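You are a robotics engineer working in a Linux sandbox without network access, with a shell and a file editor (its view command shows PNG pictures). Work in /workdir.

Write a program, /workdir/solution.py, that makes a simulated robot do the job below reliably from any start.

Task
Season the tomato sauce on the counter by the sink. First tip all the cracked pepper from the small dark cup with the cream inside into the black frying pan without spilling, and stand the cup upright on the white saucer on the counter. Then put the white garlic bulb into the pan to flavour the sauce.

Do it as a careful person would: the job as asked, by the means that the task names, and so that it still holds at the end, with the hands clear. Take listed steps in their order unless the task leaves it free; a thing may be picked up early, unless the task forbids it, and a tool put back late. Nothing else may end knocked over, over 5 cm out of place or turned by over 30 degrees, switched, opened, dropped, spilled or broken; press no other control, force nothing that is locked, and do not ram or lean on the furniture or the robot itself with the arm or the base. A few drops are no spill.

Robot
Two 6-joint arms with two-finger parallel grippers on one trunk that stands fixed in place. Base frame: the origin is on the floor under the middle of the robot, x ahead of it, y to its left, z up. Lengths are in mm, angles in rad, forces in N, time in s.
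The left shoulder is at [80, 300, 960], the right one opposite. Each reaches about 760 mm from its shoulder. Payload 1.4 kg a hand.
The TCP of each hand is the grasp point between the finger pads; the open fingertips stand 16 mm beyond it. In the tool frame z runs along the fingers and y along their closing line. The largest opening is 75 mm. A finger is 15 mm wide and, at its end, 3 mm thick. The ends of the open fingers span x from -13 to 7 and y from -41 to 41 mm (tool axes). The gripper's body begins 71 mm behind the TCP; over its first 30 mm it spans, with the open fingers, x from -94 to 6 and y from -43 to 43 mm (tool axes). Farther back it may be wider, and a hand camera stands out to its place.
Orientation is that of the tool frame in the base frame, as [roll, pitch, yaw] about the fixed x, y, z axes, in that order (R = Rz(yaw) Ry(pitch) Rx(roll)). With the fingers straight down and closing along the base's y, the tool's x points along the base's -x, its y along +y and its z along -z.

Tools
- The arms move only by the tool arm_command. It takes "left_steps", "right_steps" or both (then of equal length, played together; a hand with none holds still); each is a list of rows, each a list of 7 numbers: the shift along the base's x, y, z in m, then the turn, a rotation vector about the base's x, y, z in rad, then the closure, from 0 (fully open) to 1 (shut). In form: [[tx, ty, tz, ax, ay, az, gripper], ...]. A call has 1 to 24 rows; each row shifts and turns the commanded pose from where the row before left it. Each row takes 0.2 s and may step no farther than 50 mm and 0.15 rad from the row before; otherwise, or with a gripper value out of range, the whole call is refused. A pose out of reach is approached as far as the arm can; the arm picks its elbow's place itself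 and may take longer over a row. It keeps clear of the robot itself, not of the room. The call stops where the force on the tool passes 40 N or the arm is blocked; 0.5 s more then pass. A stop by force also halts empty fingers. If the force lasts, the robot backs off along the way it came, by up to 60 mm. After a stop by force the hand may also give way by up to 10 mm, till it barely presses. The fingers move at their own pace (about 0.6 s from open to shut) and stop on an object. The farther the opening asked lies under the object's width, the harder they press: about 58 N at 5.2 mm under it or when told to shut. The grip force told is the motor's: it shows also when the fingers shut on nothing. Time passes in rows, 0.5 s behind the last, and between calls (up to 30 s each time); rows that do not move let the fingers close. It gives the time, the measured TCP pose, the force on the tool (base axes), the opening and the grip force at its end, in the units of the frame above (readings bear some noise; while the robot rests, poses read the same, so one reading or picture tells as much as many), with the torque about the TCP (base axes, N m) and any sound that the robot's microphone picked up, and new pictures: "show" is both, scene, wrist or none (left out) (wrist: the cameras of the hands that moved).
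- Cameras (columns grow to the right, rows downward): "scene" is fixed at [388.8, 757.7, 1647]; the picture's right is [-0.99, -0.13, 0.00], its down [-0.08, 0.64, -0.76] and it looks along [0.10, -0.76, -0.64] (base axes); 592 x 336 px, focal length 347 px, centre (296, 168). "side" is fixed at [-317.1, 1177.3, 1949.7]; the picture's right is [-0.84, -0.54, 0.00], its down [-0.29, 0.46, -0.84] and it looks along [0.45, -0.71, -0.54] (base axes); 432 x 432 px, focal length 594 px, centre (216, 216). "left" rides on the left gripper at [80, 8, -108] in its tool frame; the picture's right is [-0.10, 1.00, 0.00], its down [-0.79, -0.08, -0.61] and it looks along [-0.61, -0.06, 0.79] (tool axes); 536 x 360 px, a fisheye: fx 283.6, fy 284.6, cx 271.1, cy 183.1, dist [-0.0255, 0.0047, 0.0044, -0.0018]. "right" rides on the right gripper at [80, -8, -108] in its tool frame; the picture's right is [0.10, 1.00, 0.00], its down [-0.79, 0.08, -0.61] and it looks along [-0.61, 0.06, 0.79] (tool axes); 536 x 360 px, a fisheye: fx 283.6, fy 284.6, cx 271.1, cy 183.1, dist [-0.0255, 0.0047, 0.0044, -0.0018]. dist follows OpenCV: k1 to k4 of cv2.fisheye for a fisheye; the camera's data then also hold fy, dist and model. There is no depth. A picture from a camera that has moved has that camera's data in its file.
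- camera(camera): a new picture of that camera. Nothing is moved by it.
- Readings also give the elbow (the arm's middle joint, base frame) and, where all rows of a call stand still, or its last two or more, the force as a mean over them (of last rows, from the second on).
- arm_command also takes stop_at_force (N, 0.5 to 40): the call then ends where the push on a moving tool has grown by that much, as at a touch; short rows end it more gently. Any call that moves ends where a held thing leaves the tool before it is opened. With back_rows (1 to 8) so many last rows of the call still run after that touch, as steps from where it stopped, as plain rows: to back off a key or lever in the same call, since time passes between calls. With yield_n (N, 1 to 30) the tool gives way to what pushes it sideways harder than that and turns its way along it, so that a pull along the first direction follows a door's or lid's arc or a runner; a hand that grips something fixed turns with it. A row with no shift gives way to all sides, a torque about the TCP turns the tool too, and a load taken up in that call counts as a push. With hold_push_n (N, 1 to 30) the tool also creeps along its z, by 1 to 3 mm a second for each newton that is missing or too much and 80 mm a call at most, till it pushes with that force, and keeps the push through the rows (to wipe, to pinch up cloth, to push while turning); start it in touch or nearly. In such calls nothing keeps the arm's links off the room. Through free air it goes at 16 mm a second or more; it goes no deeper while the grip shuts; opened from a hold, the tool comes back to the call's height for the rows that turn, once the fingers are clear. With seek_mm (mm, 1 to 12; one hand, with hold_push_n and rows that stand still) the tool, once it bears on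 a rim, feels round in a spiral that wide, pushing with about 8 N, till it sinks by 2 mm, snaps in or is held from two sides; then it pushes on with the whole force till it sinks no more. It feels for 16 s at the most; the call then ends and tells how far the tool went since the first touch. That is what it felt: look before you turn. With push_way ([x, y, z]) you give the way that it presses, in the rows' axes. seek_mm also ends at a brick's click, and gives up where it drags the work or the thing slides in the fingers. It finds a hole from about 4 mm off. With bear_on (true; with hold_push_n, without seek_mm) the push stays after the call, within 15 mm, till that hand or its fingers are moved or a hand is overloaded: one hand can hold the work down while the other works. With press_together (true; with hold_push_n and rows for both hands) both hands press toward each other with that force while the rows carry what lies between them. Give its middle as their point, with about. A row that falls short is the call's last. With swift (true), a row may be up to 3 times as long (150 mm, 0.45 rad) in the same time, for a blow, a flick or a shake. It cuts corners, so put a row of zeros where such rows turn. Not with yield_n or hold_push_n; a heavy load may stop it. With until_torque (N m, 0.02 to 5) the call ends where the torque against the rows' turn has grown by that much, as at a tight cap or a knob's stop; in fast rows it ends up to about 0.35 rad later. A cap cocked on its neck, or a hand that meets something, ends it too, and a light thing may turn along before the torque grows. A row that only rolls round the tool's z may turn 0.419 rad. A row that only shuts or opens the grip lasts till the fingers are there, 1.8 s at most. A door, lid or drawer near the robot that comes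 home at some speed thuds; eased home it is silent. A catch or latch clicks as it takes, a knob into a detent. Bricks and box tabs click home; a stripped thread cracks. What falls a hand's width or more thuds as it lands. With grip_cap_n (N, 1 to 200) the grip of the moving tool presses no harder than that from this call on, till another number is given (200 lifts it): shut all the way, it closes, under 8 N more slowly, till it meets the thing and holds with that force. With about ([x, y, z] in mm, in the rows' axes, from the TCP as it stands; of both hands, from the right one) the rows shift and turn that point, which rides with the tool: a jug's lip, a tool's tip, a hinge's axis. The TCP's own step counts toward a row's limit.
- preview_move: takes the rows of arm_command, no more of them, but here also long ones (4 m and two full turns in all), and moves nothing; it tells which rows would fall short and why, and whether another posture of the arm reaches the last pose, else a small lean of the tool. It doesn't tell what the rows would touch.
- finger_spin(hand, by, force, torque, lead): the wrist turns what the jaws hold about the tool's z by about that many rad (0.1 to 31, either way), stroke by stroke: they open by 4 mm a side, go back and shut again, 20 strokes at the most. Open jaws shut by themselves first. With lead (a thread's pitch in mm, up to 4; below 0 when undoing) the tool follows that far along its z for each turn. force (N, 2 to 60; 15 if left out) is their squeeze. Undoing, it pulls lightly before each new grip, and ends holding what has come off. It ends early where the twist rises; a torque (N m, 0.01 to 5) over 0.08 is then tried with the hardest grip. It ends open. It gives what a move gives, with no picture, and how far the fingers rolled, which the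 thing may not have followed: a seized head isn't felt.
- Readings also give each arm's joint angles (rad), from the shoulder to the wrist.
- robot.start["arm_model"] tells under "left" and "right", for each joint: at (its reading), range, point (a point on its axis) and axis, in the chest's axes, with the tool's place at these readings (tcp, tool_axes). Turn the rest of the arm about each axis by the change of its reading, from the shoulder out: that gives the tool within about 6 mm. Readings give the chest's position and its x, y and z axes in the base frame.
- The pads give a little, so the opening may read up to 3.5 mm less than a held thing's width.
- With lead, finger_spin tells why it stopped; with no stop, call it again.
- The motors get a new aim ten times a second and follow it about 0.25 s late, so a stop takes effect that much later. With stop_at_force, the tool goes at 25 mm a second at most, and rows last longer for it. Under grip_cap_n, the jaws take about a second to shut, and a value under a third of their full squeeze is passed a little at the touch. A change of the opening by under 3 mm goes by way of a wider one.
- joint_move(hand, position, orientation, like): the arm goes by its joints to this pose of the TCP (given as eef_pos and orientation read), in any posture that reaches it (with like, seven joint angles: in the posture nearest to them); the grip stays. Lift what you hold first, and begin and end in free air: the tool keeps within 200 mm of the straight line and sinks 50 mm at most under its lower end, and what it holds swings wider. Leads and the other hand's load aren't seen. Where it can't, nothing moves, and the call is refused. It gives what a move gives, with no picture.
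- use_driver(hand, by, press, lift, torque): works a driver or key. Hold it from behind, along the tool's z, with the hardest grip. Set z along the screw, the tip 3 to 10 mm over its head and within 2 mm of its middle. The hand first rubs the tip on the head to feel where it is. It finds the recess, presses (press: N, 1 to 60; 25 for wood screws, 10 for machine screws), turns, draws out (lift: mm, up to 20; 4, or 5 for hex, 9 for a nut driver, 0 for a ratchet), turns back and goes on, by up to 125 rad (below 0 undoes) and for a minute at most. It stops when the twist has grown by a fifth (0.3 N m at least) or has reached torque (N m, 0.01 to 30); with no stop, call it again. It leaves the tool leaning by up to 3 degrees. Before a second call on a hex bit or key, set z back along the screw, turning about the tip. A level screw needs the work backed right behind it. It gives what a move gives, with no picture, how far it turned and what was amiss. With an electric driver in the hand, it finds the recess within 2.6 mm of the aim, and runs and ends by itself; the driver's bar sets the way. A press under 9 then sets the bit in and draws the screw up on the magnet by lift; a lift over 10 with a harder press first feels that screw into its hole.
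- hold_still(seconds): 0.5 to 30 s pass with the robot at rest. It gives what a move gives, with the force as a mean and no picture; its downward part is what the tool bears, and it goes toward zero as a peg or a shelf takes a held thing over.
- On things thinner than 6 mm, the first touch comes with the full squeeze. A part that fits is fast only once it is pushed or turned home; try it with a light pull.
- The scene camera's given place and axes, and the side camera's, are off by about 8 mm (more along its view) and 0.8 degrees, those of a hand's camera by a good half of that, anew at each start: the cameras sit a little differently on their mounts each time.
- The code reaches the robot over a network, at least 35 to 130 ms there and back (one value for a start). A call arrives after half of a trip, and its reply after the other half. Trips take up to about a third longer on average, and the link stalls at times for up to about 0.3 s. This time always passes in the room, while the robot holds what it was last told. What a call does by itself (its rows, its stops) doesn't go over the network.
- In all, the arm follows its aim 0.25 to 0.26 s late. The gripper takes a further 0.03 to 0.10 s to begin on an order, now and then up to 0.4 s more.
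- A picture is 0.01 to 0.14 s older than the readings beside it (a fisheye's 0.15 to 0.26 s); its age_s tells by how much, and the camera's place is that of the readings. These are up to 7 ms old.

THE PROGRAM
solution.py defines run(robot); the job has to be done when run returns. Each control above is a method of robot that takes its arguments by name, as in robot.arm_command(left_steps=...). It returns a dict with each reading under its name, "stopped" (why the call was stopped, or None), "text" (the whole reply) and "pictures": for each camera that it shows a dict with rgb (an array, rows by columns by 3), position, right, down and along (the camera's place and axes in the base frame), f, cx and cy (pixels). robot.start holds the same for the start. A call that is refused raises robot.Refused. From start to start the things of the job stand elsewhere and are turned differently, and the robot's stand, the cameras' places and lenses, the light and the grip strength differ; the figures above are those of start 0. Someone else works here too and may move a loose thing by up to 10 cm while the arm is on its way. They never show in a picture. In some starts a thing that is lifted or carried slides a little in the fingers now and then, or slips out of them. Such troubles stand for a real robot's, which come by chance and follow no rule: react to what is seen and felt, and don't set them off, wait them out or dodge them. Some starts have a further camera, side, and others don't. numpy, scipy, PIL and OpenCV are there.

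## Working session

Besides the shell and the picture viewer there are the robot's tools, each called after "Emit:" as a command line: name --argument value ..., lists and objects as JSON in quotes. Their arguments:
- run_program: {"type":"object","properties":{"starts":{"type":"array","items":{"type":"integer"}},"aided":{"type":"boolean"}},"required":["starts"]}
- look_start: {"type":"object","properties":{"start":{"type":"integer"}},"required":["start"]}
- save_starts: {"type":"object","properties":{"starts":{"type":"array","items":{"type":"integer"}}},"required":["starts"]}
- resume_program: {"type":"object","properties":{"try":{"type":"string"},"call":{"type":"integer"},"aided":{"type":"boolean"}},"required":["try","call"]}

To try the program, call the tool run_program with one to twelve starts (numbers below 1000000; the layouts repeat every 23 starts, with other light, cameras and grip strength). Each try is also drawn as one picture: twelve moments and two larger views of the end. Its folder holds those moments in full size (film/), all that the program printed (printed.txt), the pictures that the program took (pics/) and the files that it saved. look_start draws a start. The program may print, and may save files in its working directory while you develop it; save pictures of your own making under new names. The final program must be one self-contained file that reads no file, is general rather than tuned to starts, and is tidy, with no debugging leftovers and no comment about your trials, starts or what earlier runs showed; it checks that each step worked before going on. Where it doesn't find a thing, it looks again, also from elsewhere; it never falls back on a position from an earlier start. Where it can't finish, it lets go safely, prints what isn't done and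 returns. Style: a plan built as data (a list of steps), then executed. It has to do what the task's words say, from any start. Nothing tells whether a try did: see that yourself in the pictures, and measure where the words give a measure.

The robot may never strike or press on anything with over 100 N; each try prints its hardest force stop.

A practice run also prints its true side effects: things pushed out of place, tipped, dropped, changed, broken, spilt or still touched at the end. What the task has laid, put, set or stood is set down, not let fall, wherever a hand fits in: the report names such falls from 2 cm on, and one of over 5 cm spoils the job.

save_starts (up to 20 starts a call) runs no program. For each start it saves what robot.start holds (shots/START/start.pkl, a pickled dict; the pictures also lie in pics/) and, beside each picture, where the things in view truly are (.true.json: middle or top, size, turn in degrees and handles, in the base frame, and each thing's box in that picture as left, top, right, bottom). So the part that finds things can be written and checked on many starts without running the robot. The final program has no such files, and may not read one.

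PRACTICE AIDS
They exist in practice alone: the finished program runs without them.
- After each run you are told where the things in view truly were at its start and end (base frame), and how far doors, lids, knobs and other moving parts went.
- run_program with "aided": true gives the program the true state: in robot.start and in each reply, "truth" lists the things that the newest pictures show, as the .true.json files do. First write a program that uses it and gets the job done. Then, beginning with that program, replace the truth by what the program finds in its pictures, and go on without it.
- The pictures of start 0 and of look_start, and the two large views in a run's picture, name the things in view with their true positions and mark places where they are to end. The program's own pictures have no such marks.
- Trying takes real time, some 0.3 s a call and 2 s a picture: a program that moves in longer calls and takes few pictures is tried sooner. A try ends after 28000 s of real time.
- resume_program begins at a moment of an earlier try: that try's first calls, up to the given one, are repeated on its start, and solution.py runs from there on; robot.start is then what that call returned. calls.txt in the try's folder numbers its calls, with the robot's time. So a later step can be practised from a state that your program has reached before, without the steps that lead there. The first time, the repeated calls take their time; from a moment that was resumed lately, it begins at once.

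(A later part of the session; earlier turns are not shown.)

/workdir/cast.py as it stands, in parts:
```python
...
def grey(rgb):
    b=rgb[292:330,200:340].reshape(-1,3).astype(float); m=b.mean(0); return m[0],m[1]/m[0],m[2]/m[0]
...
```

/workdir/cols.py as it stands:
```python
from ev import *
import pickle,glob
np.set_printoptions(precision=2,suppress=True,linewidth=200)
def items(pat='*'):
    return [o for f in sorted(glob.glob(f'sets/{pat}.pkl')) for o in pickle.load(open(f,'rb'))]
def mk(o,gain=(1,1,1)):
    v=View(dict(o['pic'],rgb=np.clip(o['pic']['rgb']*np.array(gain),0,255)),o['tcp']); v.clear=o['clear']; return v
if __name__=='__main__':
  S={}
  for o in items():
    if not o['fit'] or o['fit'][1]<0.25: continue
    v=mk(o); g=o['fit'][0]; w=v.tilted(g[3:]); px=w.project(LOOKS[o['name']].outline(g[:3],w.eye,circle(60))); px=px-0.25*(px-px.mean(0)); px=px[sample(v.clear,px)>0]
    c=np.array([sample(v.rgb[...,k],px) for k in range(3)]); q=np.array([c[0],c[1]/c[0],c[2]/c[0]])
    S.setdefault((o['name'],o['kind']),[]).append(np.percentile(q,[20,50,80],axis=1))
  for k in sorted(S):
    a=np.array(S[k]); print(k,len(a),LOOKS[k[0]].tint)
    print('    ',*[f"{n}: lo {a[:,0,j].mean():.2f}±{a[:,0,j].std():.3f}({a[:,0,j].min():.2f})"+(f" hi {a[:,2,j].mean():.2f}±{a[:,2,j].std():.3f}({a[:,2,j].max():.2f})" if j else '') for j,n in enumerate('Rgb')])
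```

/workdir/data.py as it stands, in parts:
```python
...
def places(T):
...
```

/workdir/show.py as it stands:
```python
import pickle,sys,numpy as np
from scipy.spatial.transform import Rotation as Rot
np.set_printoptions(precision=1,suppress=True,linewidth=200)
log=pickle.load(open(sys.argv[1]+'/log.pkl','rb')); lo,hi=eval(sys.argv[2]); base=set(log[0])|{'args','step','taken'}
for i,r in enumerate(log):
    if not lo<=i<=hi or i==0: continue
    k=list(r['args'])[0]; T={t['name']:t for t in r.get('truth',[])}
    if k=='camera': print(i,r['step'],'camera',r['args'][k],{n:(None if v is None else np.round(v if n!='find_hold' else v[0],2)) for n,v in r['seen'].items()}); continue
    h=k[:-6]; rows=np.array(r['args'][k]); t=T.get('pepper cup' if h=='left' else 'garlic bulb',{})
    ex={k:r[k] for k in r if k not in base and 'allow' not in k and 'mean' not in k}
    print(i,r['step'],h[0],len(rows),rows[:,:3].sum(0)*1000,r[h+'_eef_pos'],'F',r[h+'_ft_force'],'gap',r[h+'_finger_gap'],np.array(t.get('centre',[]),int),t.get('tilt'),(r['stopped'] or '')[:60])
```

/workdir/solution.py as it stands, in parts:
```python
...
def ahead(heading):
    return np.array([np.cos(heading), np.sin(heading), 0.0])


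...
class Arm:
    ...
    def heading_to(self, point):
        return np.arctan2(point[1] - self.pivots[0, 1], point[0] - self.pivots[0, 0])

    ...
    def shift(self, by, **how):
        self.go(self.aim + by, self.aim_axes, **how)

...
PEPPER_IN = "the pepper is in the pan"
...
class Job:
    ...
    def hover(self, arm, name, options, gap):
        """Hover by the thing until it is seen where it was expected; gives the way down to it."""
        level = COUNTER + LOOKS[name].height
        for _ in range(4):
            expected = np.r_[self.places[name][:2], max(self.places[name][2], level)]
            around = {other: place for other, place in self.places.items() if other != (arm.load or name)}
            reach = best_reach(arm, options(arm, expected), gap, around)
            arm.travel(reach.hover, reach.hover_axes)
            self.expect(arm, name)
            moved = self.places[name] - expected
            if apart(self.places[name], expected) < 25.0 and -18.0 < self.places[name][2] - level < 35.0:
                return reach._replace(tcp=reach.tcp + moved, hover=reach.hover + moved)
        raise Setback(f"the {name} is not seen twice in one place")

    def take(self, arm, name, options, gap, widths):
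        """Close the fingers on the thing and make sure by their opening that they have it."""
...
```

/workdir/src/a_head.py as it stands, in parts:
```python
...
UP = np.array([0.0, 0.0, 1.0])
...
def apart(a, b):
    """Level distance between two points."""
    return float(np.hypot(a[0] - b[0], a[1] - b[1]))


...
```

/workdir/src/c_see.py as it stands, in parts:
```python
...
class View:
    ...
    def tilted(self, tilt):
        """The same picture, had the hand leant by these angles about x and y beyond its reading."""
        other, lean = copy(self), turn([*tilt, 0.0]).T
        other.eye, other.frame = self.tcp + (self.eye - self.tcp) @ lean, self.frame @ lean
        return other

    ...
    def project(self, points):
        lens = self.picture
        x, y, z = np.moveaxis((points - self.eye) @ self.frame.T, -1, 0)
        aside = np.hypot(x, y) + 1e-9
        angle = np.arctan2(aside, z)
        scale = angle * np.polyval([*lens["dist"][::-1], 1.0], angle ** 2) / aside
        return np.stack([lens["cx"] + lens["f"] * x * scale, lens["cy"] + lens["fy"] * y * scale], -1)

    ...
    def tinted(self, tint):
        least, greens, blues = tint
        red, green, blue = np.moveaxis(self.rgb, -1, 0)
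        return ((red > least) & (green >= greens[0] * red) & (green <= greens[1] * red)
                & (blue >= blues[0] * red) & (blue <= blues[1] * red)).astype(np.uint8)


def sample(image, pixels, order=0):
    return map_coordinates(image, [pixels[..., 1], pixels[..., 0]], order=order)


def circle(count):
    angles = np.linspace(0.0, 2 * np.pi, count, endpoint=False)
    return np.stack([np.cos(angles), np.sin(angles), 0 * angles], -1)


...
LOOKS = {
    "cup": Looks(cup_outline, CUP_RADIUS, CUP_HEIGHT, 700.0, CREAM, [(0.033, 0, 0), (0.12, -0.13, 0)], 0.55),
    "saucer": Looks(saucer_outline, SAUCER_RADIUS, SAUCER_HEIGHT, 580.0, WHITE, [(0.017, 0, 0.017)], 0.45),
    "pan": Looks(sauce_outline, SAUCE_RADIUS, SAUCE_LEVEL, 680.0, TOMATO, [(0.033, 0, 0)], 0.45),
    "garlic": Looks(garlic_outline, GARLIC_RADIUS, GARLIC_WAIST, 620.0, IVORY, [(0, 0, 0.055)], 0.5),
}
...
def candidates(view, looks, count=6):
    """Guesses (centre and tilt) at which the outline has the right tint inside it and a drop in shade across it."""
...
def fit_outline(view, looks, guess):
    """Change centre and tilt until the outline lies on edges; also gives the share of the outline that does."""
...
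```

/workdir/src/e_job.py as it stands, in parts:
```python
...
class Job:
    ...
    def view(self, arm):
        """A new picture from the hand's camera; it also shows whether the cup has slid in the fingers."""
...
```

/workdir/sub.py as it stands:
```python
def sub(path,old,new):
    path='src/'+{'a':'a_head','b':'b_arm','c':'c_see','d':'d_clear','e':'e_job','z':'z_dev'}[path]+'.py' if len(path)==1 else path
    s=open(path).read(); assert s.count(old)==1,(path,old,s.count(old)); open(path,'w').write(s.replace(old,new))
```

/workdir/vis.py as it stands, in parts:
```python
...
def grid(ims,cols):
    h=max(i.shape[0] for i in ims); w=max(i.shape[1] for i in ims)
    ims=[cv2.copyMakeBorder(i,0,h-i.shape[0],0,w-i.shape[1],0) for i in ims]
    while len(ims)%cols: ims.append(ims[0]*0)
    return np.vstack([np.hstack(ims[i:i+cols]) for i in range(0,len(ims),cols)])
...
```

```bash
cd /workdir && cat > p1.py <<'E'
from sub import sub
sub('c','''WORK_AREA = (240.0, 900.0), (-520.0, 520.0)

''','''# Green and blue as shares of red on a grey surface in the kitchen's warm light.
GREY = (0.97, 0.8)

WORK_AREA = (240.0, 900.0), (-520.0, 520.0)


def balanced(rgb):
    """The picture without the camera's colour cast; its least warm parts are taken to be grey."""
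    patches = cv2.resize(rgb, None, fx=0.125, fy=0.125, interpolation=cv2.INTER_AREA).reshape(-1, 3) + 1.0
    lit = patches[(patches[:, 1] >= min(25.0, np.median(patches[:, 1]))) & (patches.max(1) < 240.0)]
    gains = np.r_[1.0, GREY / np.percentile(lit[:, 1:] / lit[:, :1], 90, axis=0)]
    return np.minimum(rgb * np.clip(gains / gains[1], 0.75, 1.35), 255.0).astype(np.float32)

''')
sub('c','''cv2.GaussianBlur(np.asarray(picture["rgb"], np.float32), (0, 0), 0.8)''','''cv2.GaussianBlur(balanced(np.asarray(picture["rgb"], np.float32)), (0, 0), 0.8)''')
E
python p1.py; python cols.py
```

```text
('cup', 'check_cup+') 35 (60, (0.64, 0.91), (0.35, 0.72))
     R: lo 97.76±12.699(68.52) g: lo 0.71±0.010(0.69) hi 0.78±0.009(0.80) b: lo 0.41±0.016(0.37) hi 0.51±0.015(0.58)
('cup', 'locate') 47 (60, (0.64, 0.91), (0.35, 0.72))
     R: lo 167.84±22.301(116.38) g: lo 0.76±0.016(0.72) hi 0.81±0.013(0.84) b: lo 0.48±0.019(0.43) hi 0.56±0.020(0.61)
('cup', 'locate+') 13 (60, (0.64, 0.91), (0.35, 0.72))
     R: lo 119.32±14.963(98.69) g: lo 0.73±0.014(0.72) hi 0.80±0.017(0.82) b: lo 0.44±0.026(0.41) hi 0.55±0.030(0.60)
('cup', 'pick_cup') 53 (60, (0.64, 0.91), (0.35, 0.72))
     R: lo 129.02±23.506(90.20) g: lo 0.73±0.024(0.66) hi 0.81±0.019(0.85) b: lo 0.47±0.034(0.37) hi 0.59±0.035(0.65)
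('cup', 'pick_cup+') 7 (60, (0.64, 0.91), (0.35, 0.72))
     R: lo 131.02±6.154(116.52) g: lo 0.72±0.006(0.71) hi 0.81±0.008(0.83) b: lo 0.43±0.004(0.43) hi 0.55±0.014(0.59)
('garlic', 'locate') 44 (75, (0.72, 1.02), (0.53, 1.0))
     R: lo 119.62±25.623(45.70) g: lo 0.85±0.039(0.73) hi 0.91±0.014(0.94) b: lo 0.68±0.054(0.49) hi 0.77±0.021(0.82)
('garlic', 'locate+') 23 (75, (0.72, 1.02), (0.53, 1.0))
     R: lo 143.81±14.733(116.85) g: lo 0.84±0.022(0.80) hi 0.91±0.018(0.93) b: lo 0.70±0.024(0.66) hi 0.79±0.028(0.84)
('garlic', 'pick_garlic') 35 (75, (0.72, 1.02), (0.53, 1.0))
     R: lo 127.02±27.078(82.04) g: lo 0.86±0.040(0.75) hi 0.93±0.031(0.97) b: lo 0.68±0.051(0.50) hi 0.78±0.045(0.84)
('garlic', 'pick_garlic+') 3 (75, (0.72, 1.02), (0.53, 1.0))
     R: lo 134.81±7.138(124.99) g: lo 0.83±0.016(0.81) hi 0.89±0.014(0.90) b: lo 0.65±0.029(0.61) hi 0.74±0.023(0.75)
('pan', 'add_garlic') 24 (60, (0.0, 0.85), (0.0, 0.55))
     R: lo 140.81±15.456(118.53) g: lo 0.24±0.031(0.16) hi 0.67±0.061(0.76) b: lo 0.05±0.019(0.02) hi 0.36±0.055(0.45)
('pan', 'locate') 136 (60, (0.0, 0.85), (0.0, 0.55))
     R: lo 146.39±21.453(102.96) g: lo 0.24±0.031(0.17) hi 0.65±0.051(0.73) b: lo 0.07±0.025(0.02) hi 0.37±0.038(0.44)
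('pan', 'pour') 25 (60, (0.0, 0.85), (0.0, 0.55))
     R: lo 138.80±12.690(118.30) g: lo 0.25±0.030(0.17) hi 0.65±0.052(0.74) b: lo 0.07±0.032(0.03) hi 0.37±0.038(0.45)
('saucer', 'beside') 38 (110, (0.86, 1.12), (0.62, 1.15))
     R: lo 225.99±20.924(188.56) g: lo 0.94±0.025(0.90) hi 0.96±0.027(1.00) b: lo 0.79±0.032(0.72) hi 0.84±0.055(0.99)
('saucer', 'check_cup+') 35 (110, (0.86, 1.12), (0.62, 1.15))
     R: lo 205.48±22.406(170.67) g: lo 0.92±0.016(0.90) hi 0.94±0.022(1.00) b: lo 0.74±0.015(0.72) hi 0.77±0.038(0.92)
('saucer', 'locate') 48 (110, (0.86, 1.12), (0.62, 1.15))
     R: lo 238.55±14.812(189.71) g: lo 0.94±0.029(0.91) hi 0.97±0.028(1.02) b: lo 0.78±0.040(0.71) hi 0.85±0.055(0.96)
('saucer', 'locate+') 7 (110, (0.86, 1.12), (0.62, 1.15))
     R: lo 210.78±9.850(196.40) g: lo 0.93±0.003(0.92) hi 0.94±0.009(0.96) b: lo 0.74±0.007(0.73) hi 0.75±0.017(0.79)
('saucer', 'over') 38 (110, (0.86, 1.12), (0.62, 1.15))
     R: lo 201.39±20.144(154.75) g: lo 0.91±0.011(0.89) hi 0.95±0.027(1.00) b: lo 0.75±0.024(0.67) hi 0.81±0.045(0.92)
```

```bash
cd /workdir && cat > p2.py <<'E'
from sub import sub
sub('c','''WHITE = (110, (0.86, 1.12), (0.62, 1.15))
CREAM = (60, (0.64, 0.91), (0.35, 0.72))
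IVORY = (75, (0.72, 1.02), (0.53, 1.0))
TOMATO = (60, (0.0, 0.85), (0.0, 0.55))''','''WHITE = (95, (0.85, 1.25), (0.6, 1.3))
CREAM = (48, (0.63, 0.9), (0.33, 0.72))
IVORY = (55, (0.7, 1.1), (0.52, 1.05))
TOMATO = (55, (0.0, 0.85), (0.0, 0.55))''')
sub('c','''# Going outward across at least `share` of the outline, one of the `shades` (mixes of red, green and blue) drops by 1.
Looks = namedtuple("Looks", "outline radius height farthest tint shades share")''','''# Going outward across at least `share` of the outline, one of the `shades` (mixes of red, green and blue) drops by 1,
# and the `tint` shows at these `depths` inside it (shares of the way to the middle).
Looks = namedtuple("Looks", "outline radius height farthest tint shades share depths", defaults=[(0.25,)])''')
sub('c','''[(0, 0, 0.055)], 0.5),''','''[(0, 0, 0.06)], 0.45, (0.25, 0.45, 0.65, 0.85)),''')
sub('c','''    inside = sample(view.tinted(looks.tint), pixels - 0.25 * (pixels - pixels.mean(0))) > 0
''','''    inside = sample(view.tinted(looks.tint), pixels + np.multiply.outer(looks.depths, pixels.mean(0) - pixels)).all(0)
''')
sub('c','(-12.0, 2.0, 16.0, 30.0)','np.linspace(-28.0, 28.0, 5)')
sub('e','-18.0 < self.places[name][2] - level < 35.0','abs(self.places[name][2] - level) < 38.0')
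E
python p2.py; cat > ev2.py <<'E'
from cols import *
np.set_printoptions(precision=0)
I=items(sys.argv[1]); mode=sys.argv[2]
def one(n):
    o=I[n]; r=np.random.default_rng(n); gain=np.ones(3); dz=0
    if mode!='0':
        k=r.choice([-0.13,0.2]); gain=np.exp([-k,0,0.6*k])*r.choice([0.72,1.3]); dz=r.choice([-18,18])
        if '_125' in o['id']: gain=gain[1]*np.ones(3)
    v=mk(o,gain); v.eye=v.eye+dz*UP; v.tcp=v.tcp+dz*UP
    name=o['name']; L=LOOKS[name]; F=[fit_outline(v,L,c) for c in candidates(v,L)]; P=o['P']
    ok=lambda c: name!='garlic' or all(apart(c,P[x])>LOOKS[x].radius+27 for x in('cup','saucer'))
    good=max([f for f in F if apart(f[0],P[name])<55],key=lambda f:f[1],default=None); bad=max([f for f in F if apart(f[0],P[name])>=55 and ok(f[0])],key=lambda f:f[1],default=None)
    return (o['kind'],name,o['id']+f'/{gain[1]:.1f}',good and np.r_[good[0][:3]-P[name]-dz*UP],good[1] if good else 0,bad[1] if bad else 0)
if __name__=='__main__':
  from multiprocessing import Pool
  cv2.setNumThreads(1)
  O=Pool().map(one,[n for n,o in enumerate(I) if (o['name']!='pan' or n%3==0) and (len(sys.argv)<4 or o['name'] in sys.argv[3])])
  for k in sorted({o[:2] for o in O},key=lambda k:k[::-1]):
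    Q=[o for o in O if o[:2]==k]; th=LOOKS[k[1]].share; e=np.array([o[3] for o in Q if o[4]>th]); sh=np.array([o[4] for o in Q])
    print(*k,len(Q),'m',e.mean(0),'sd',e.std(0),'max',abs(e).max(0)[:3],'share',100*np.percentile(sh,[10,50]),'WEAK',*[f'{o[2]}={o[4]:.2f}' for o in Q if o[4]<th+.05][:5],'FP',*[f'{o[2]}={o[5]:.2f}' for o in Q if o[5]>th-.05][:5])
E
time python ev2.py '*' 0; time python ev2.py '*' 1
```

```text
check_cup+ cup 36 m [-0.  0. -1.] sd [5. 4. 6.] max [10. 12. 19.] share [69. 80.] WEAK 09_16:39/1.0=0.00 FP 08_0:34/1.0=0.53 09_16:39/1.0=0.54 10_117:37/1.0=0.51 10_123:34/1.0=0.52
locate cup 47 m [-11.  -3.   1.] sd [9. 8. 7.] max [35. 17. 17.] share [83. 88.] WEAK FP 09_11:3/1.0=0.59 09_12:22/1.0=0.56 09_15:3/1.0=0.58 09_16:3/1.0=0.54 09_17:11/1.0=0.53
locate+ cup 13 m [  3. -14.   4.] sd [ 7.  1. 10.] max [18. 16. 15.] share [76. 79.] WEAK FP
pick_cup cup 54 m [ 0. -0.  3.] sd [ 7.  6. 11.] max [31. 20. 30.] share [76. 82.] WEAK 09_17:8/1.0=0.00 FP 09_14:10/1.0=0.53 09_15:10/1.0=0.57
pick_cup+ cup 7 m [-4.  1. 16.] sd [1. 0. 0.] max [ 6.  2. 16.] share [78. 79.] WEAK FP 09_16:44/1.0=0.57 09_16:61/1.0=0.54
locate garlic 44 m [-2.  1. -2.] sd [6. 7. 4.] max [13. 17. 15.] share [81. 84.] WEAK FP 08_0:6/1.0=0.41 08_23:6/1.0=0.44 08_3:6/1.0=0.49 08_4:6/1.0=0.62 08_5:6/1.0=0.50
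locate+ garlic 25 m [-1. -2. -9.] sd [12.  8.  3.] max [47. 18. 17.] share [27. 82.] WEAK 10_116:60/1.0=0.00 10_116:63/1.0=0.00 10_116:74/1.0=0.00 FP 09_11:70/1.0=0.43 09_12:112/1.0=0.56 09_17:67/1.0=0.46 09_18:58/1.0=0.63 09_19:61/1.0=0.54
pick_garlic garlic 35 m [-4.  0. -4.] sd [4. 3. 7.] max [12.  8. 21.] share [69. 81.] WEAK 09_11:52/1.0=0.41 FP 09_11:52/1.0=0.54 09_12:87/1.0=0.57 09_13:43/1.0=0.53 09_13:55/1.0=0.65 09_13:67/1.0=0.67
pick_garlic+ garlic 3 m [0. 3. 0.] sd [3. 1. 2.] max [3. 4. 2.] share [61. 68.] WEAK FP 10_116:67/1.0=0.53 10_116:76/1.0=0.50
add_garlic pan 6 m [0. 0. 6.] sd [3. 6. 8.] max [ 5.  9. 21.] share [73. 78.] WEAK FP
locate pan 44 m [-7. -5. -1.] sd [6. 8. 5.] max [22. 21. 12.] share [85. 87.] WEAK FP 09_12:42/1.0=0.41
pour pan 10 m [-10.  -4.   0.] sd [6. 9. 5.] max [21. 17.  9.] share [80. 86.] WEAK FP
beside saucer 38 m [ 1.  1. -2.] sd [6. 5. 8.] max [16. 19. 17.] share [74. 80.] WEAK FP 08_8:20/1.0=0.45 09_13:28/1.0=0.41 09_20:26/1.0=0.41 10_121:24/1.0=0.42 10_122:24/1.0=0.45
check_cup+ saucer 35 m [-1.  0. -2.] sd [5. 4. 5.] max [11. 12. 14.] share [54. 62.] WEAK 09_12:83/1.0=0.47 09_13:39/1.0=0.49 FP
locate saucer 48 m [-0. -3. -5.] sd [6. 5. 8.] max [15. 13. 32.] share [82. 84.] WEAK FP 09_17:11/1.0=0.43
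locate+ saucer 7 m [ -2. -13.   0.] sd [3. 1. 9.] max [10. 13. 21.] share [85. 85.] WEAK FP
over saucer 38 m [ 1.  1. -2.] sd [6. 4. 7.] max [14. 11. 15.] share [72. 76.] WEAK FP 08_3:24/1.0=0.52 08_4:28/1.0=0.59 08_8:22/1.0=0.49 09_22:26/1.0=0.46 10_119:38/1.0=0.56
check_cup+ cup 36 m [ 3. -1. -4.] sd [7. 5. 7.] max [19. 12. 20.] share [71. 76.] WEAK 09_14:40/1.3=0.49 09_16:39/0.7=0.38 FP 08_0:34/1.3=0.54 09_13:39/1.3=0.51 10_117:37/1.3=0.51
locate cup 47 m [-14.  -4.   1.] sd [14.  8.  9.] max [47. 22. 22.] share [40. 82.] WEAK 08_0:5/1.3=0.40 08_1:5/1.3=0.47 08_2:5/1.3=0.24 08_8:3/1.3=0.56 09_11:3/1.3=0.44 FP 08_46:5/1.3=0.52 09_11:3/1.3=0.65 09_15:3/1.3=0.58 09_16:3/1.3=0.52 09_19:3/1.3=0.59
locate+ cup 13 m [  8. -15.  -3.] sd [12.  4. 15.] max [28. 20. 21.] share [67. 75.] WEAK 09_16:55/1.3=0.00 FP 09_16:87/1.3=0.58
pick_cup cup 54 m [1. 1. 1.] sd [10.  6. 11.] max [48. 13. 31.] share [41. 80.] WEAK 09_12:12/1.3=0.54 09_12:29/0.7=0.00 09_12:36/1.3=0.00 09_17:8/1.3=0.00 09_17:16/1.3=0.41 FP 09_12:29/0.7=0.69 09_15:10/1.3=0.53 09_17:8/1.3=0.59
pick_cup+ cup 7 m [-0.  0. 14.] sd [6. 1. 3.] max [12.  2. 17.] share [36. 74.] WEAK 09_16:44/1.3=0.00 FP 09_16:44/1.3=0.67 09_16:85/1.3=0.51
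locate garlic 44 m [-2.  1. -2.] sd [8. 7. 9.] max [16. 18. 18.] share [60. 84.] WEAK 08_5:6/1.3=0.06 09_15:40/1.3=0.46 09_17:43/1.3=0.00 09_19:38/1.3=0.15 FP 08_0:6/0.7=0.41 08_10:4/0.7=0.41 08_23:6/0.7=0.47 08_3:6/1.3=0.43 08_46:6/0.7=0.50
locate+ garlic 25 m [-3. -4. -9.] sd [ 7.  6. 10.] max [22. 16. 23.] share [ 3. 78.] WEAK 09_17:67/1.3=0.47 09_18:58/1.3=0.07 10_116:60/0.7=0.00 10_116:63/0.7=0.00 10_116:74/1.3=0.00 FP 09_11:70/1.3=0.62 09_12:112/0.7=0.57 09_19:61/0.7=0.57 09_20:78/1.3=0.51 09_21:84/0.7=0.51
pick_garlic garlic 35 m [-4. -0. -4.] sd [4. 4. 7.] max [12. 11. 21.] share [32. 78.] WEAK 09_13:55/1.3=0.10 09_13:93/1.3=0.03 10_117:41/1.3=0.15 14_135:51/1.3=0.00 FP 09_13:43/1.3=0.57 09_13:67/0.7=0.62 09_13:79/1.3=0.56 09_13:81/1.3=0.65 09_13:101/1.3=0.54
pick_garlic+ garlic 3 m [ 0.  3. -1.] sd [3. 1. 5.] max [3. 4. 8.] share [61. 68.] WEAK FP 10_116:67/1.3=0.53 10_116:76/1.3=0.51
add_garlic pan 6 m [ 1. -0.  6.] sd [4. 6. 9.] max [ 5.  9. 24.] share [65. 74.] WEAK FP
locate pan 44 m [-7. -6. -0.] sd [6. 8. 4.] max [23. 22. 13.] share [76. 86.] WEAK FP 09_12:23/1.3=0.45 09_12:42/0.7=0.41 09_17:6/1.3=0.41
pour pan 10 m [-10.  -4.   1.] sd [6. 9. 5.] max [23. 17. 10.] share [70. 85.] WEAK FP
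beside saucer 38 m [ 0.  1. -2.] sd [6. 5. 8.] max [16. 19. 19.] share [73. 80.] WEAK FP 08_0:23/1.3=0.55 08_8:20/1.3=0.45 09_18:24/1.3=0.42 09_22:24/1.3=0.45 10_115:24/0.7=0.48
check_cup+ saucer 35 m [-1.  1. -2.] sd [6. 4. 5.] max [11. 12. 13.] share [56. 65.] WEAK 09_12:83/0.7=0.47 FP 09_14:40/1.3=0.41
locate saucer 48 m [-1. -2. -5.] sd [6. 5. 9.] max [14. 13. 35.] share [81. 84.] WEAK FP 08_8:3/1.3=0.44 09_11:3/1.3=0.43 09_12:48/1.3=0.41
locate+ saucer 7 m [ -3. -12.   0.] sd [3. 1. 8.] max [11. 13. 18.] share [85. 85.] WEAK FP
over saucer 38 m [ 1.  2. -2.] sd [6. 4. 7.] max [14. 11. 15.] share [70. 76.] WEAK FP 08_0:25/1.3=0.47 08_1:24/1.3=0.47 08_3:24/1.3=0.52 08_4:28/0.7=0.52 08_6:25/1.3=0.55
real	4m2.650s
user	7m32.070s
sys	0m2.424s

real	4m9.927s
user	7m52.602s
sys	0m3.286s
```

```bash
cd /workdir && python - <<'E'
from sub import sub
sub('c','''    return np.minimum(rgb * np.clip(gains / gains[1], 0.75, 1.35), 255.0).astype(np.float32)''','''    unclipped = 1.0 - (rgb / 255.0) ** 4
    return (rgb * np.clip(gains / gains[1], 0.75, 1.28) ** unclipped).astype(np.float32)''')
E
cat > dbg2.py <<'E'
from cols import *
np.set_printoptions(precision=0)
I=items(); ims=[]
for a in sys.argv[1:]:
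    k,name=a.split('/')
    for o in I:
        if o['id']==k and o['name']==name:
            v=mk(o); L=LOOKS[name]; F=[f for f in (fit_outline(v,L,c) for c in candidates(v,L)) if f[1]>0.42 or apart(f[0],o['P'][name])<55]
            print(k,name,*[f"{(f[0][:3]-o['P'][name]).astype(int)}{(f[0][3:]*57).astype(int)}{f[1]:.2f}" for f in F])
            im=v.rgb[...,::-1].astype(np.uint8).copy(); im[v.clear==0,0]|=64
            for f in F:
                w=v.tilted(f[0][3:])
                for u in w.project(L.outline(f[0][:3],w.eye,circle(40))): cv2.circle(im,tuple(u.round().astype(int)),1,(0,255,0),-1)
            cv2.putText(im,k+name,(5,256),0,0.6,(0,255,255),2); ims.append(cv2.resize(im[:270],None,fx=.85,fy=.85))
cv2.imwrite('v/a.png',grid(ims,3))
E
python dbg2.py 08_4:6/garlic 09_18:58/garlic 09_13:67/garlic 09_11:52/garlic 10_116:63/garlic 09_11:3/cup 09_16:39/cup 09_17:8/cup 09_15:10/cup 08_4:28/saucer 10_119:38/saucer 08_0:34/cup
```

```text
08_4:6 garlic [8 8 7][0 1]0.83 [-134  316   -3][0 0]0.62 [-133  391    0][0 0]0.43 [-137  265    2][-1  0]0.47 [-123  410   -2][ 0 -1]0.49 [-138  380    3][0 0]0.54
09_18:58 garlic [-12   6  -3][0 1]0.84 [-95 138 -12][0 0]0.50 [-104  341  -15][1 1]0.62 [-46 193  -1][-3  2]0.57 [-83 120 -19][ 0 -2]0.63
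09_13:67 garlic [-6 -1 -5][0 0]0.69 [226 289  17][-4  4]0.65 [-6 -1 -5][0 0]0.74 [226 289  17][-4  4]0.65
09_11:52 garlic [-116  326   18][-5 -1]0.48 [ -7 -10   3][1 0]0.43 [210 248  20][-5  4]0.44
10_116:63 garlic [-125   93  -22][ 2 -1]0.56 [-110  127  -19][ 1 -1]0.46 [-109  251   -8][-1  0]0.65 [-88 131 -21][ 2 -1]0.43
09_11:3 cup [-9  0  5][0 3]0.76 [68 96 -1][ 0 -1]0.59 [-9  0  5][0 3]0.76 [67 96  0][ 0 -1]0.59
09_16:39 cup [308 -11   0][-1  3]0.54
09_17:8 cup
09_15:10 cup [ 4  4 10][0 2]0.85 [169 106 -20][-1 -7]0.57
08_4:28 saucer [-6  0  0][-1  0]0.80 [-3  2  0][-1  0]0.72 [372   8   0][ 1 -1]0.59
10_119:38 saucer [3 3 4][-1  1]0.81 [349   2   0][2 0]0.56 [3 3 4][-1  1]0.81 [54  3 -1][ 0 -1]0.27
08_0:34 cup [-3  2  0][0 0]0.78 [ 182 -451  -29][-3 -6]0.46
```

View /workdir/v/a.png

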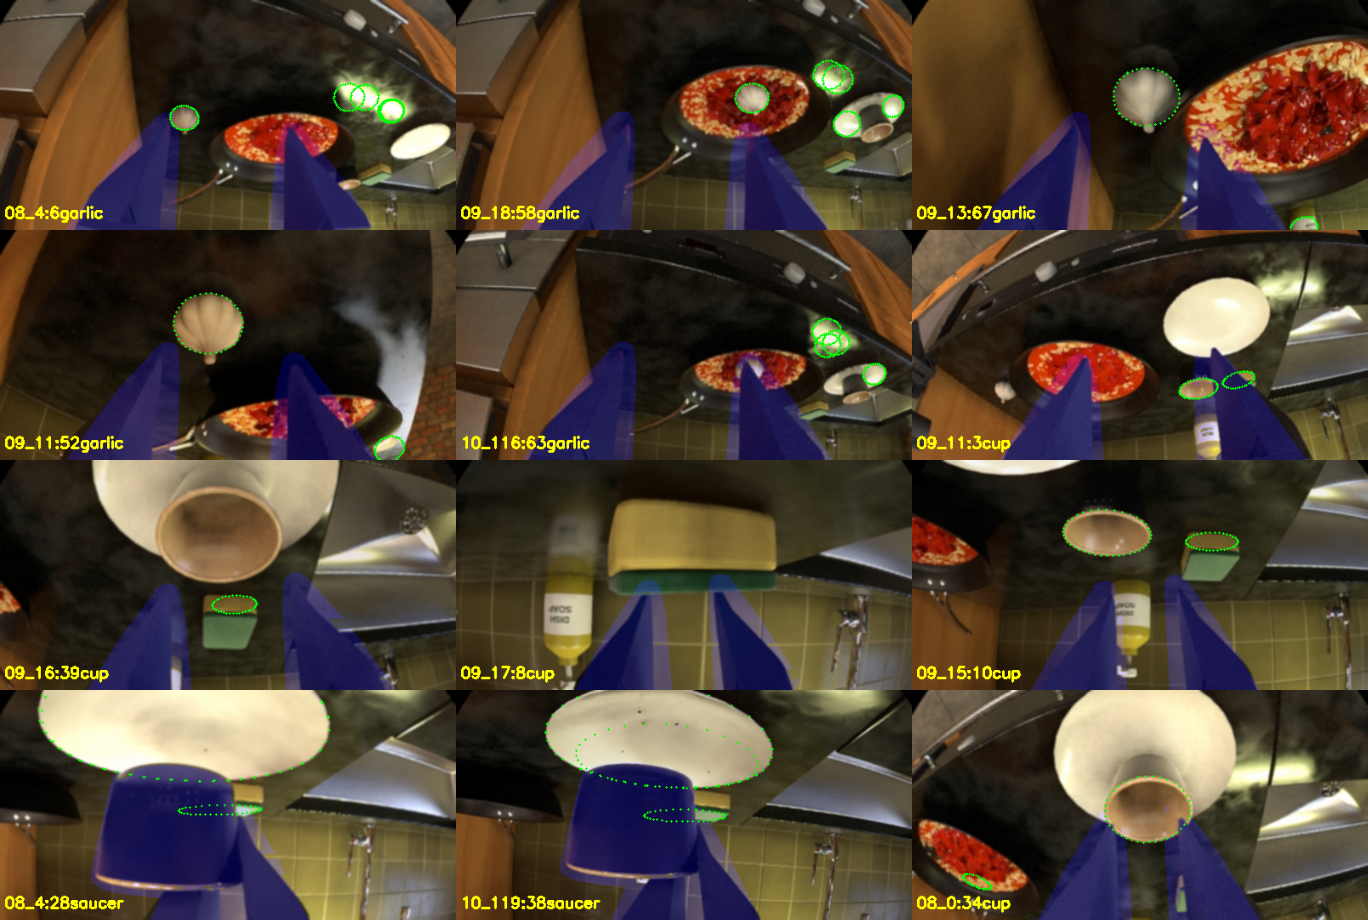

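```bash
cd /workdir && python - <<'E'
from sub import sub
sub('c','IVORY = (55, (0.7, 1.1), (0.52, 1.05))','IVORY = (55, (0.66, 1.015), (0.42, 1.0))')
sub('c','0.06)], 0.45, (','0.06)], 0.5, (')
E
sed -i 's/r.choice(\[-0.13,0.2\])/r.choice([-0.1,0.2])/; s/r.choice(\[0.72,1.3\])/r.choice([0.72,1.2])/' ev2.py
time python ev2.py '*' 0 garlic; time python ev2.py '*' 1 garlic,cup
```

```text
locate garlic 44 m [-2.  1. -2.] sd [6. 7. 4.] max [13. 17. 15.] share [80. 84.] WEAK FP 08_23:6/1.0=0.46 08_4:6/1.0=0.53 09_17:43/1.0=0.60 09_18:39/1.0=0.47 09_19:38/1.0=0.54
locate+ garlic 25 m [-1. -2. -9.] sd [11.  7.  3.] max [41. 15. 16.] share [27. 82.] WEAK 10_116:60/1.0=0.00 10_116:63/1.0=0.00 10_116:74/1.0=0.00 FP 09_17:67/1.0=0.56 09_19:61/1.0=0.54 10_116:60/1.0=0.47 10_116:74/1.0=0.46 10_116:93/1.0=0.47
pick_garlic garlic 35 m [-4. -0. -4.] sd [4. 4. 7.] max [12. 11. 21.] share [75. 81.] WEAK FP 09_11:52/1.0=0.57 09_13:55/1.0=0.52 09_13:67/1.0=0.52 09_13:81/1.0=0.56 09_13:101/1.0=0.59
pick_garlic+ garlic 3 m [-0.  3.  0.] sd [3. 1. 2.] max [4. 4. 2.] share [61. 69.] WEAK FP 10_116:67/1.0=0.54 10_116:76/1.0=0.50
check_cup+ cup 36 m [ 1. -1. -3.] sd [6. 4. 7.] max [19. 12. 20.] share [68. 77.] WEAK 09_16:39/0.7=0.37 FP 10_117:37/1.2=0.51 10_16:34/1.2=0.53
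locate cup 47 m [-11.  -3.  -1.] sd [14.  9. 10.] max [46. 17. 32.] share [74. 84.] WEAK 08_0:5/1.2=0.44 FP 09_11:3/1.2=0.60 09_14:3/1.2=0.61 09_15:3/1.2=0.54 09_17:3/1.2=0.63 09_17:11/1.2=0.72
locate+ cup 13 m [  9. -16.  -5.] sd [12.  3. 14.] max [27. 20. 20.] share [70. 76.] WEAK FP 09_16:63/1.2=0.54 09_16:87/1.2=0.66
pick_cup cup 54 m [ 1. -0.  3.] sd [10.  6. 11.] max [46. 13. 31.] share [68. 80.] WEAK 09_12:29/0.7=0.00 09_17:8/1.2=0.00 10_13:6/1.2=0.51 10_13:16/1.2=0.51 FP 09_12:29/0.7=0.69 09_15:10/1.2=0.56 09_17:16/1.2=0.53
pick_cup+ cup 7 m [ 3. -2. 12.] sd [17.  7.  9.] max [43. 20. 16.] share [63. 76.] WEAK 09_16:44/1.2=0.56 FP 09_16:44/1.2=0.55 09_16:61/1.2=0.64
locate garlic 44 m [-2.  0. -2.] sd [8. 7. 9.] max [16. 18. 18.] share [69. 84.] WEAK 09_14:42/1.2=0.38 FP 08_1:6/0.7=0.47 08_23:6/0.7=0.47 08_3:6/1.2=0.46 08_4:6/1.2=0.59 08_5:6/1.2=0.50
locate+ garlic 25 m [ -3.  -4. -10.] sd [ 8.  7. 10.] max [22. 16. 23.] share [ 6. 81.] WEAK 10_116:60/0.7=0.00 10_116:63/0.7=0.00 10_116:74/1.2=0.00 10_124:60/1.2=0.15 FP 09_19:61/0.7=0.56 10_116:93/1.2=0.68
pick_garlic garlic 35 m [-4. -0. -4.] sd [4. 4. 6.] max [12. 11. 21.] share [62. 81.] WEAK 09_13:81/1.2=0.29 10_122:39/1.2=0.40 14_135:58/1.2=0.24 FP 09_11:52/1.2=0.65 09_13:55/1.2=0.68 09_13:67/0.7=0.55 09_13:101/1.2=0.62 09_13:110/0.7=0.62
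pick_garlic+ garlic 3 m [ 1.  3. -2.] sd [3. 1. 5.] max [3. 4. 8.] share [60. 69.] WEAK FP 10_116:65/1.2=0.49
real	1m37.571s
user	3m5.764s
sys	0m2.208s

real	3m13.312s
user	6m10.075s
sys	0m2.023s
```

```bash
cd /workdir && python - <<'E'
from sub import sub
sub('c','''    unclipped = 1.0 - (rgb / 255.0) ** 4
    return (rgb * np.clip(gains / gains[1], 0.75, 1.28) ** unclipped).astype(np.float32)''','''    unclipped = 1.0 - (rgb / 255.0) ** 10
    return np.minimum(rgb * np.clip(gains / gains[1], 0.75, 1.35) ** unclipped, 255.0).astype(np.float32)''')
E
python - <<'E'
from cols import *
np.set_printoptions(precision=0)
for o in items():
    if o['kind'].startswith('pick_cup') and o['fit']:
        e=o['fit'][0][:3]-o['P']['cup']
        if np.abs(e).max()>15: print(o['id'],e,o['fit'][0][3:]*57,round(o['fit'][1],2),o['tcp'],o['P']['cup'])
E
sed -i 's/    v=mk(o,gain); v.eye/    o["id"]+=f"{np.log(gain[1]\/gain[0]):+.1f}{dz:+d}"\n    v=mk(o,gain); v.eye/' ev2.py
time python ev2.py '*' 1 garlic,cup | sed 's/FP.*//'
```

```text
09_12:10 [-13.  -3. -29.] [-1. -2.] 0.75 [ 574.  146. 1036.] [679.  93. 920.]
09_12:18 [  5. -11.  17.] [2. 5.] 0.85 [621. 128. 973.] [679.  93. 920.]
09_12:27 [-13.  -4. -30.] [-1. -2.] 0.75 [ 575.  149. 1037.] [679.  93. 920.]
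09_12:29 [ 17. -16.  29.] [3. 8.] 0.66 [629. 112. 946.] [679.  93. 920.]
09_16:11 [-5. -4. 18.] [-0.  5.] 0.82 [ 605.  157. 1018.] [629. 120. 920.]
09_16:44 [-6.  2. 16.] [-2.  5.] 0.83 [517. 318. 969.] [559. 290. 934.]
09_16:53 [-4.  1. 15.] [-2.  5.] 0.85 [ 536.  310. 1029.] [559. 290. 934.]
09_16:61 [-4.  1. 16.] [-2.  5.] 0.82 [ 534.  311. 1026.] [559. 290. 934.]
09_16:69 [-4.  1. 16.] [-2.  5.] 0.81 [ 532.  314. 1018.] [559. 290. 934.]
09_16:77 [-4.  1. 16.] [-2.  5.] 0.84 [ 532.  311. 1026.] [559. 290. 934.]
09_16:85 [-4.  1. 16.] [-2.  5.] 0.81 [ 534.  311. 1024.] [559. 290. 934.]
09_16:93 [-4.  1. 15.] [-2.  5.] 0.76 [ 533.  308. 1028.] [559. 290. 934.]
09_17:16 [  8. -11.  16.] [0. 2.] 0.85 [ 663.  108. 1004.] [682.  70. 920.]
09_22:6 [-7.  8. 18.] [2. 2.] 0.87 [ 686.  217. 1011.] [732. 183. 920.]
10_16:8 [-5. -5. 17.] [0. 5.] 0.88 [593. 152. 991.] [629. 120. 920.]
check_cup+ cup 36 m [ 0. -1. -2.] sd [6. 4. 7.] max [18. 12. 20.] share [69. 78.] WEAK 09_16:39+0.2-18/0.7=0.38 
locate cup 47 m [-12.  -3.  -0.] sd [13.  8.  9.] max [46. 17. 21.] share [76. 87.] WEAK 
locate+ cup 13 m [  8. -16.  -4.] sd [13.  2. 15.] max [28. 20. 21.] share [72. 78.] WEAK 
pick_cup cup 54 m [ 1. -0.  2.] sd [10.  6. 11.] max [47. 13. 31.] share [70. 82.] WEAK 09_12:12+0.2-18/1.2=0.60 09_12:29+0.2+18/0.7=0.00 09_17:8-0.1+18/1.2=0.00 10_13:16-0.1+18/1.2=0.47 
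pick_cup+ cup 7 m [-4.  1. 16.] sd [0. 0. 0.] max [ 5.  2. 16.] share [44. 76.] WEAK 09_16:44+0.2+18/1.2=0.00 
locate garlic 44 m [-2.  0. -1.] sd [8. 7. 9.] max [16. 18. 18.] share [74. 84.] WEAK 
locate+ garlic 25 m [-3. -3. -9.] sd [ 8.  7. 10.] max [22. 16. 23.] share [27. 81.] WEAK 10_116:60+0.2+18/0.7=0.00 10_116:63+0.2-18/0.7=0.00 10_116:74-0.1-18/1.2=0.00 
pick_garlic garlic 35 m [-4. -0. -4.] sd [4. 4. 7.] max [12. 11. 21.] share [66. 81.] WEAK 
pick_garlic+ garlic 3 m [ 0.  3. -1.] sd [3. 1. 5.] max [3. 4. 8.] share [63. 69.] WEAK 
real	3m17.949s
user	6m14.522s
sys	0m2.190s
```

```bash
cd /workdir && python dbg2.py 09_12:10/cup 09_12:12/cup 09_12:18/cup 09_12:29/cup 09_16:44/cup 10_13:16/cup; python show.py runs/009_start12 6,20 | cut -c1-220
```

```text
09_12:10 cup [-12  -3 -28][ 0 -1]0.81
09_12:12 cup [ 11 -12  15][1 5]0.56 [20 -9 13][0 4]0.41 [  9 -11  15][2 5]0.61
09_12:18 cup [  4 -10  17][1 4]0.85 [ 37 -17   9][2 2]0.56
09_12:29 cup [ 17 -15  30][2 5]0.59 [ 30 -19  24][3 7]0.63
09_16:44 cup [-5  1 15][-1  4]0.83 [  86 -506  -16][-3  0]0.57 [ 6 -4  9][-1  6]0.67 [205 -16 -11][1 0]0.45
10_13:16 cup [ 0  1 -9][-2 -2]0.76
6 locate camera right {'pan': array([ 524.4, -174.9,  867.9])}
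7 overhead l 22 [ 262.2 -149.   -90.6] [601.1, 101.8, 1003.1] F [-9.5, 3.6, -3.4] gap 75.0 [679  93 895] 0 
8 overhead camera left {}
9 pick_cup l 6 [-28.8  46.8  44.8] [574.4, 146.0, 1036.2] F [10.9, -3.0, 4.3] gap 39.9 [679  93 895] 0 
10 pick_cup camera left {'cup': array([667.4,  87.9, 882.6])}
11 pick_cup l 11 [  55.2  -35.2 -102.5] [622.7, 115.2, 930.0] F [-7.0, 3.0, -2.3] gap 39.9 [679  93 895] 0 
12 pick_cup camera left {'cup': None}
13 pick_cup l 4 [-0.7  0.3 74.6] [628.4, 113.3, 1007.1] F [9.9, -4.0, 1.4] gap 39.9 [679  93 895] 0 
14 locate l 13 [-287.9  137.1   73.9] [343.7, 249.1, 1096.0] F [3.0, -1.1, 4.4] gap 75.0 [679  93 895] 0 
15 locate camera left {'cup': array([646.5,  84.9, 912.9]), 'saucer': array([442.8, 219.4, 872. ])}
16 locate camera right {'pan': array([ 524.6, -174.6,  867.9])}
17 pick_cup l 13 [ 283.  -125.6 -118.1] [621.4, 127.8, 973.1] F [-11.6, 4.0, -3.6] gap 39.9 [679  93 895] 0 
18 pick_cup camera left {'cup': array([691.9,  78.7, 938.7])}
19 pick_cup l 6 [44.8 -6.6 25.8] [666.9, 118.7, 1004.4] F [-10.7, 2.3, -4.7] gap 39.9 [679  93 895] 0 
20 pick_cup camera left {'cup': None}
```

View /workdir/v/a.png

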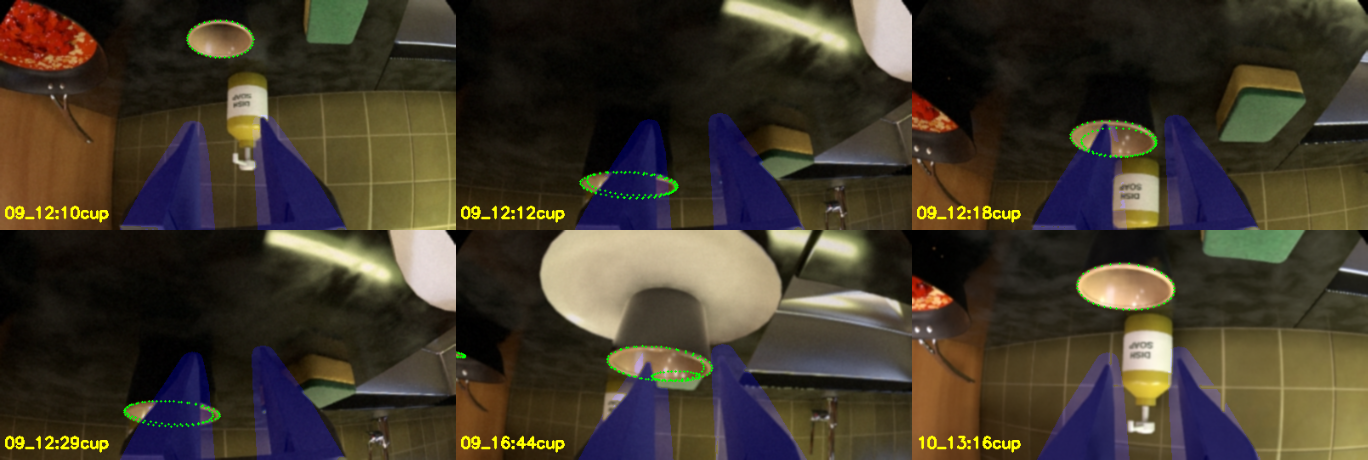

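```bash
cd /workdir && python - <<'E'
from sub import sub
sub('e','''                return reach._replace(tcp=reach.tcp + moved, hover=reach.hover + moved)
''','''                return reach._replace(tcp=reach.tcp + moved, hover=reach.hover + moved)
            # The joints read differently after a rise than after a descent, so every look follows a descent.
            arm.shift(45.0 * UP - 30.0 * ahead(arm.heading_to(arm.tcp)))
''')
E
cat build.sh; cat > src/x_nopour.py <<'E'

def _nopour(job): job.done.add(PEPPER_IN)
PLAN=[s._replace(action=_nopour) if s.name.startswith('tip') else s for s in PLAN]
_ps=pepper_share
def pepper_share(v,r):
    s=_ps(v,r)
    if s<0.25: print('pepper',round(s,2))
    return 0.0
E
sh build.sh && python fake.py "range(0,23,4)" | tail -8; sh build.sh 0 && cat src/x_nopour.py >> solution.py
```

```text
cat src/a_head.py src/b_arm.py src/c_see.py src/d_clear.py src/e_job.py > solution.py
if [ -n "$1" ]; then cat src/z_dev.py >> solution.py; echo "OVERHEAD=$1" >> solution.py; fi
0 w-410 |646,215 s-3 l41 c21 $2 |463,281 s-5 l41 c7 $0 |534,-308 s-69 l22 c14 $9 |513,-116 s0 l23 c28 $0 288 44 14 0.9
4 w-360 |736,252 s-11 l56 c5 $5 |480,322 s-5 l57 c9 $0 |591,-260 s26 l26 c8 $4 |558,-74 s-0 l29 c29 $3 280 44 14 1.0
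8 w-410 |609,220 s-12 l45 c20 $1 |420,210 s-5 l45 c7 $0 |469,-300 s-78 l18 c21 $11 |449,-111 s0 l17 c38 $0 280 42 14 0.9
12 w-460 |683,126 s14 l47 c25 $3 |453,260 s-5 l47 c7 $0 |518,-385 s17 l42 c6 $7 |496,-186 s0 l26 c23 $3 273 44 14 0.9
16 w-410 |638,152 s5 l45 c22 $1 |537,322 s-4 l45 c7 $0 |538,-308 s-69 l22 c14 $9 |517,-116 s-0 l23 c28 $0 286 44 14 0.9
20 w-360 |590,202 s-4 l43 c22 $1 |451,383 s-5 l43 c7 $0 |486,-260 s17 l34 c9 $5 |468,-71 s0 l26 c23 $1 266 44 14 0.8
```

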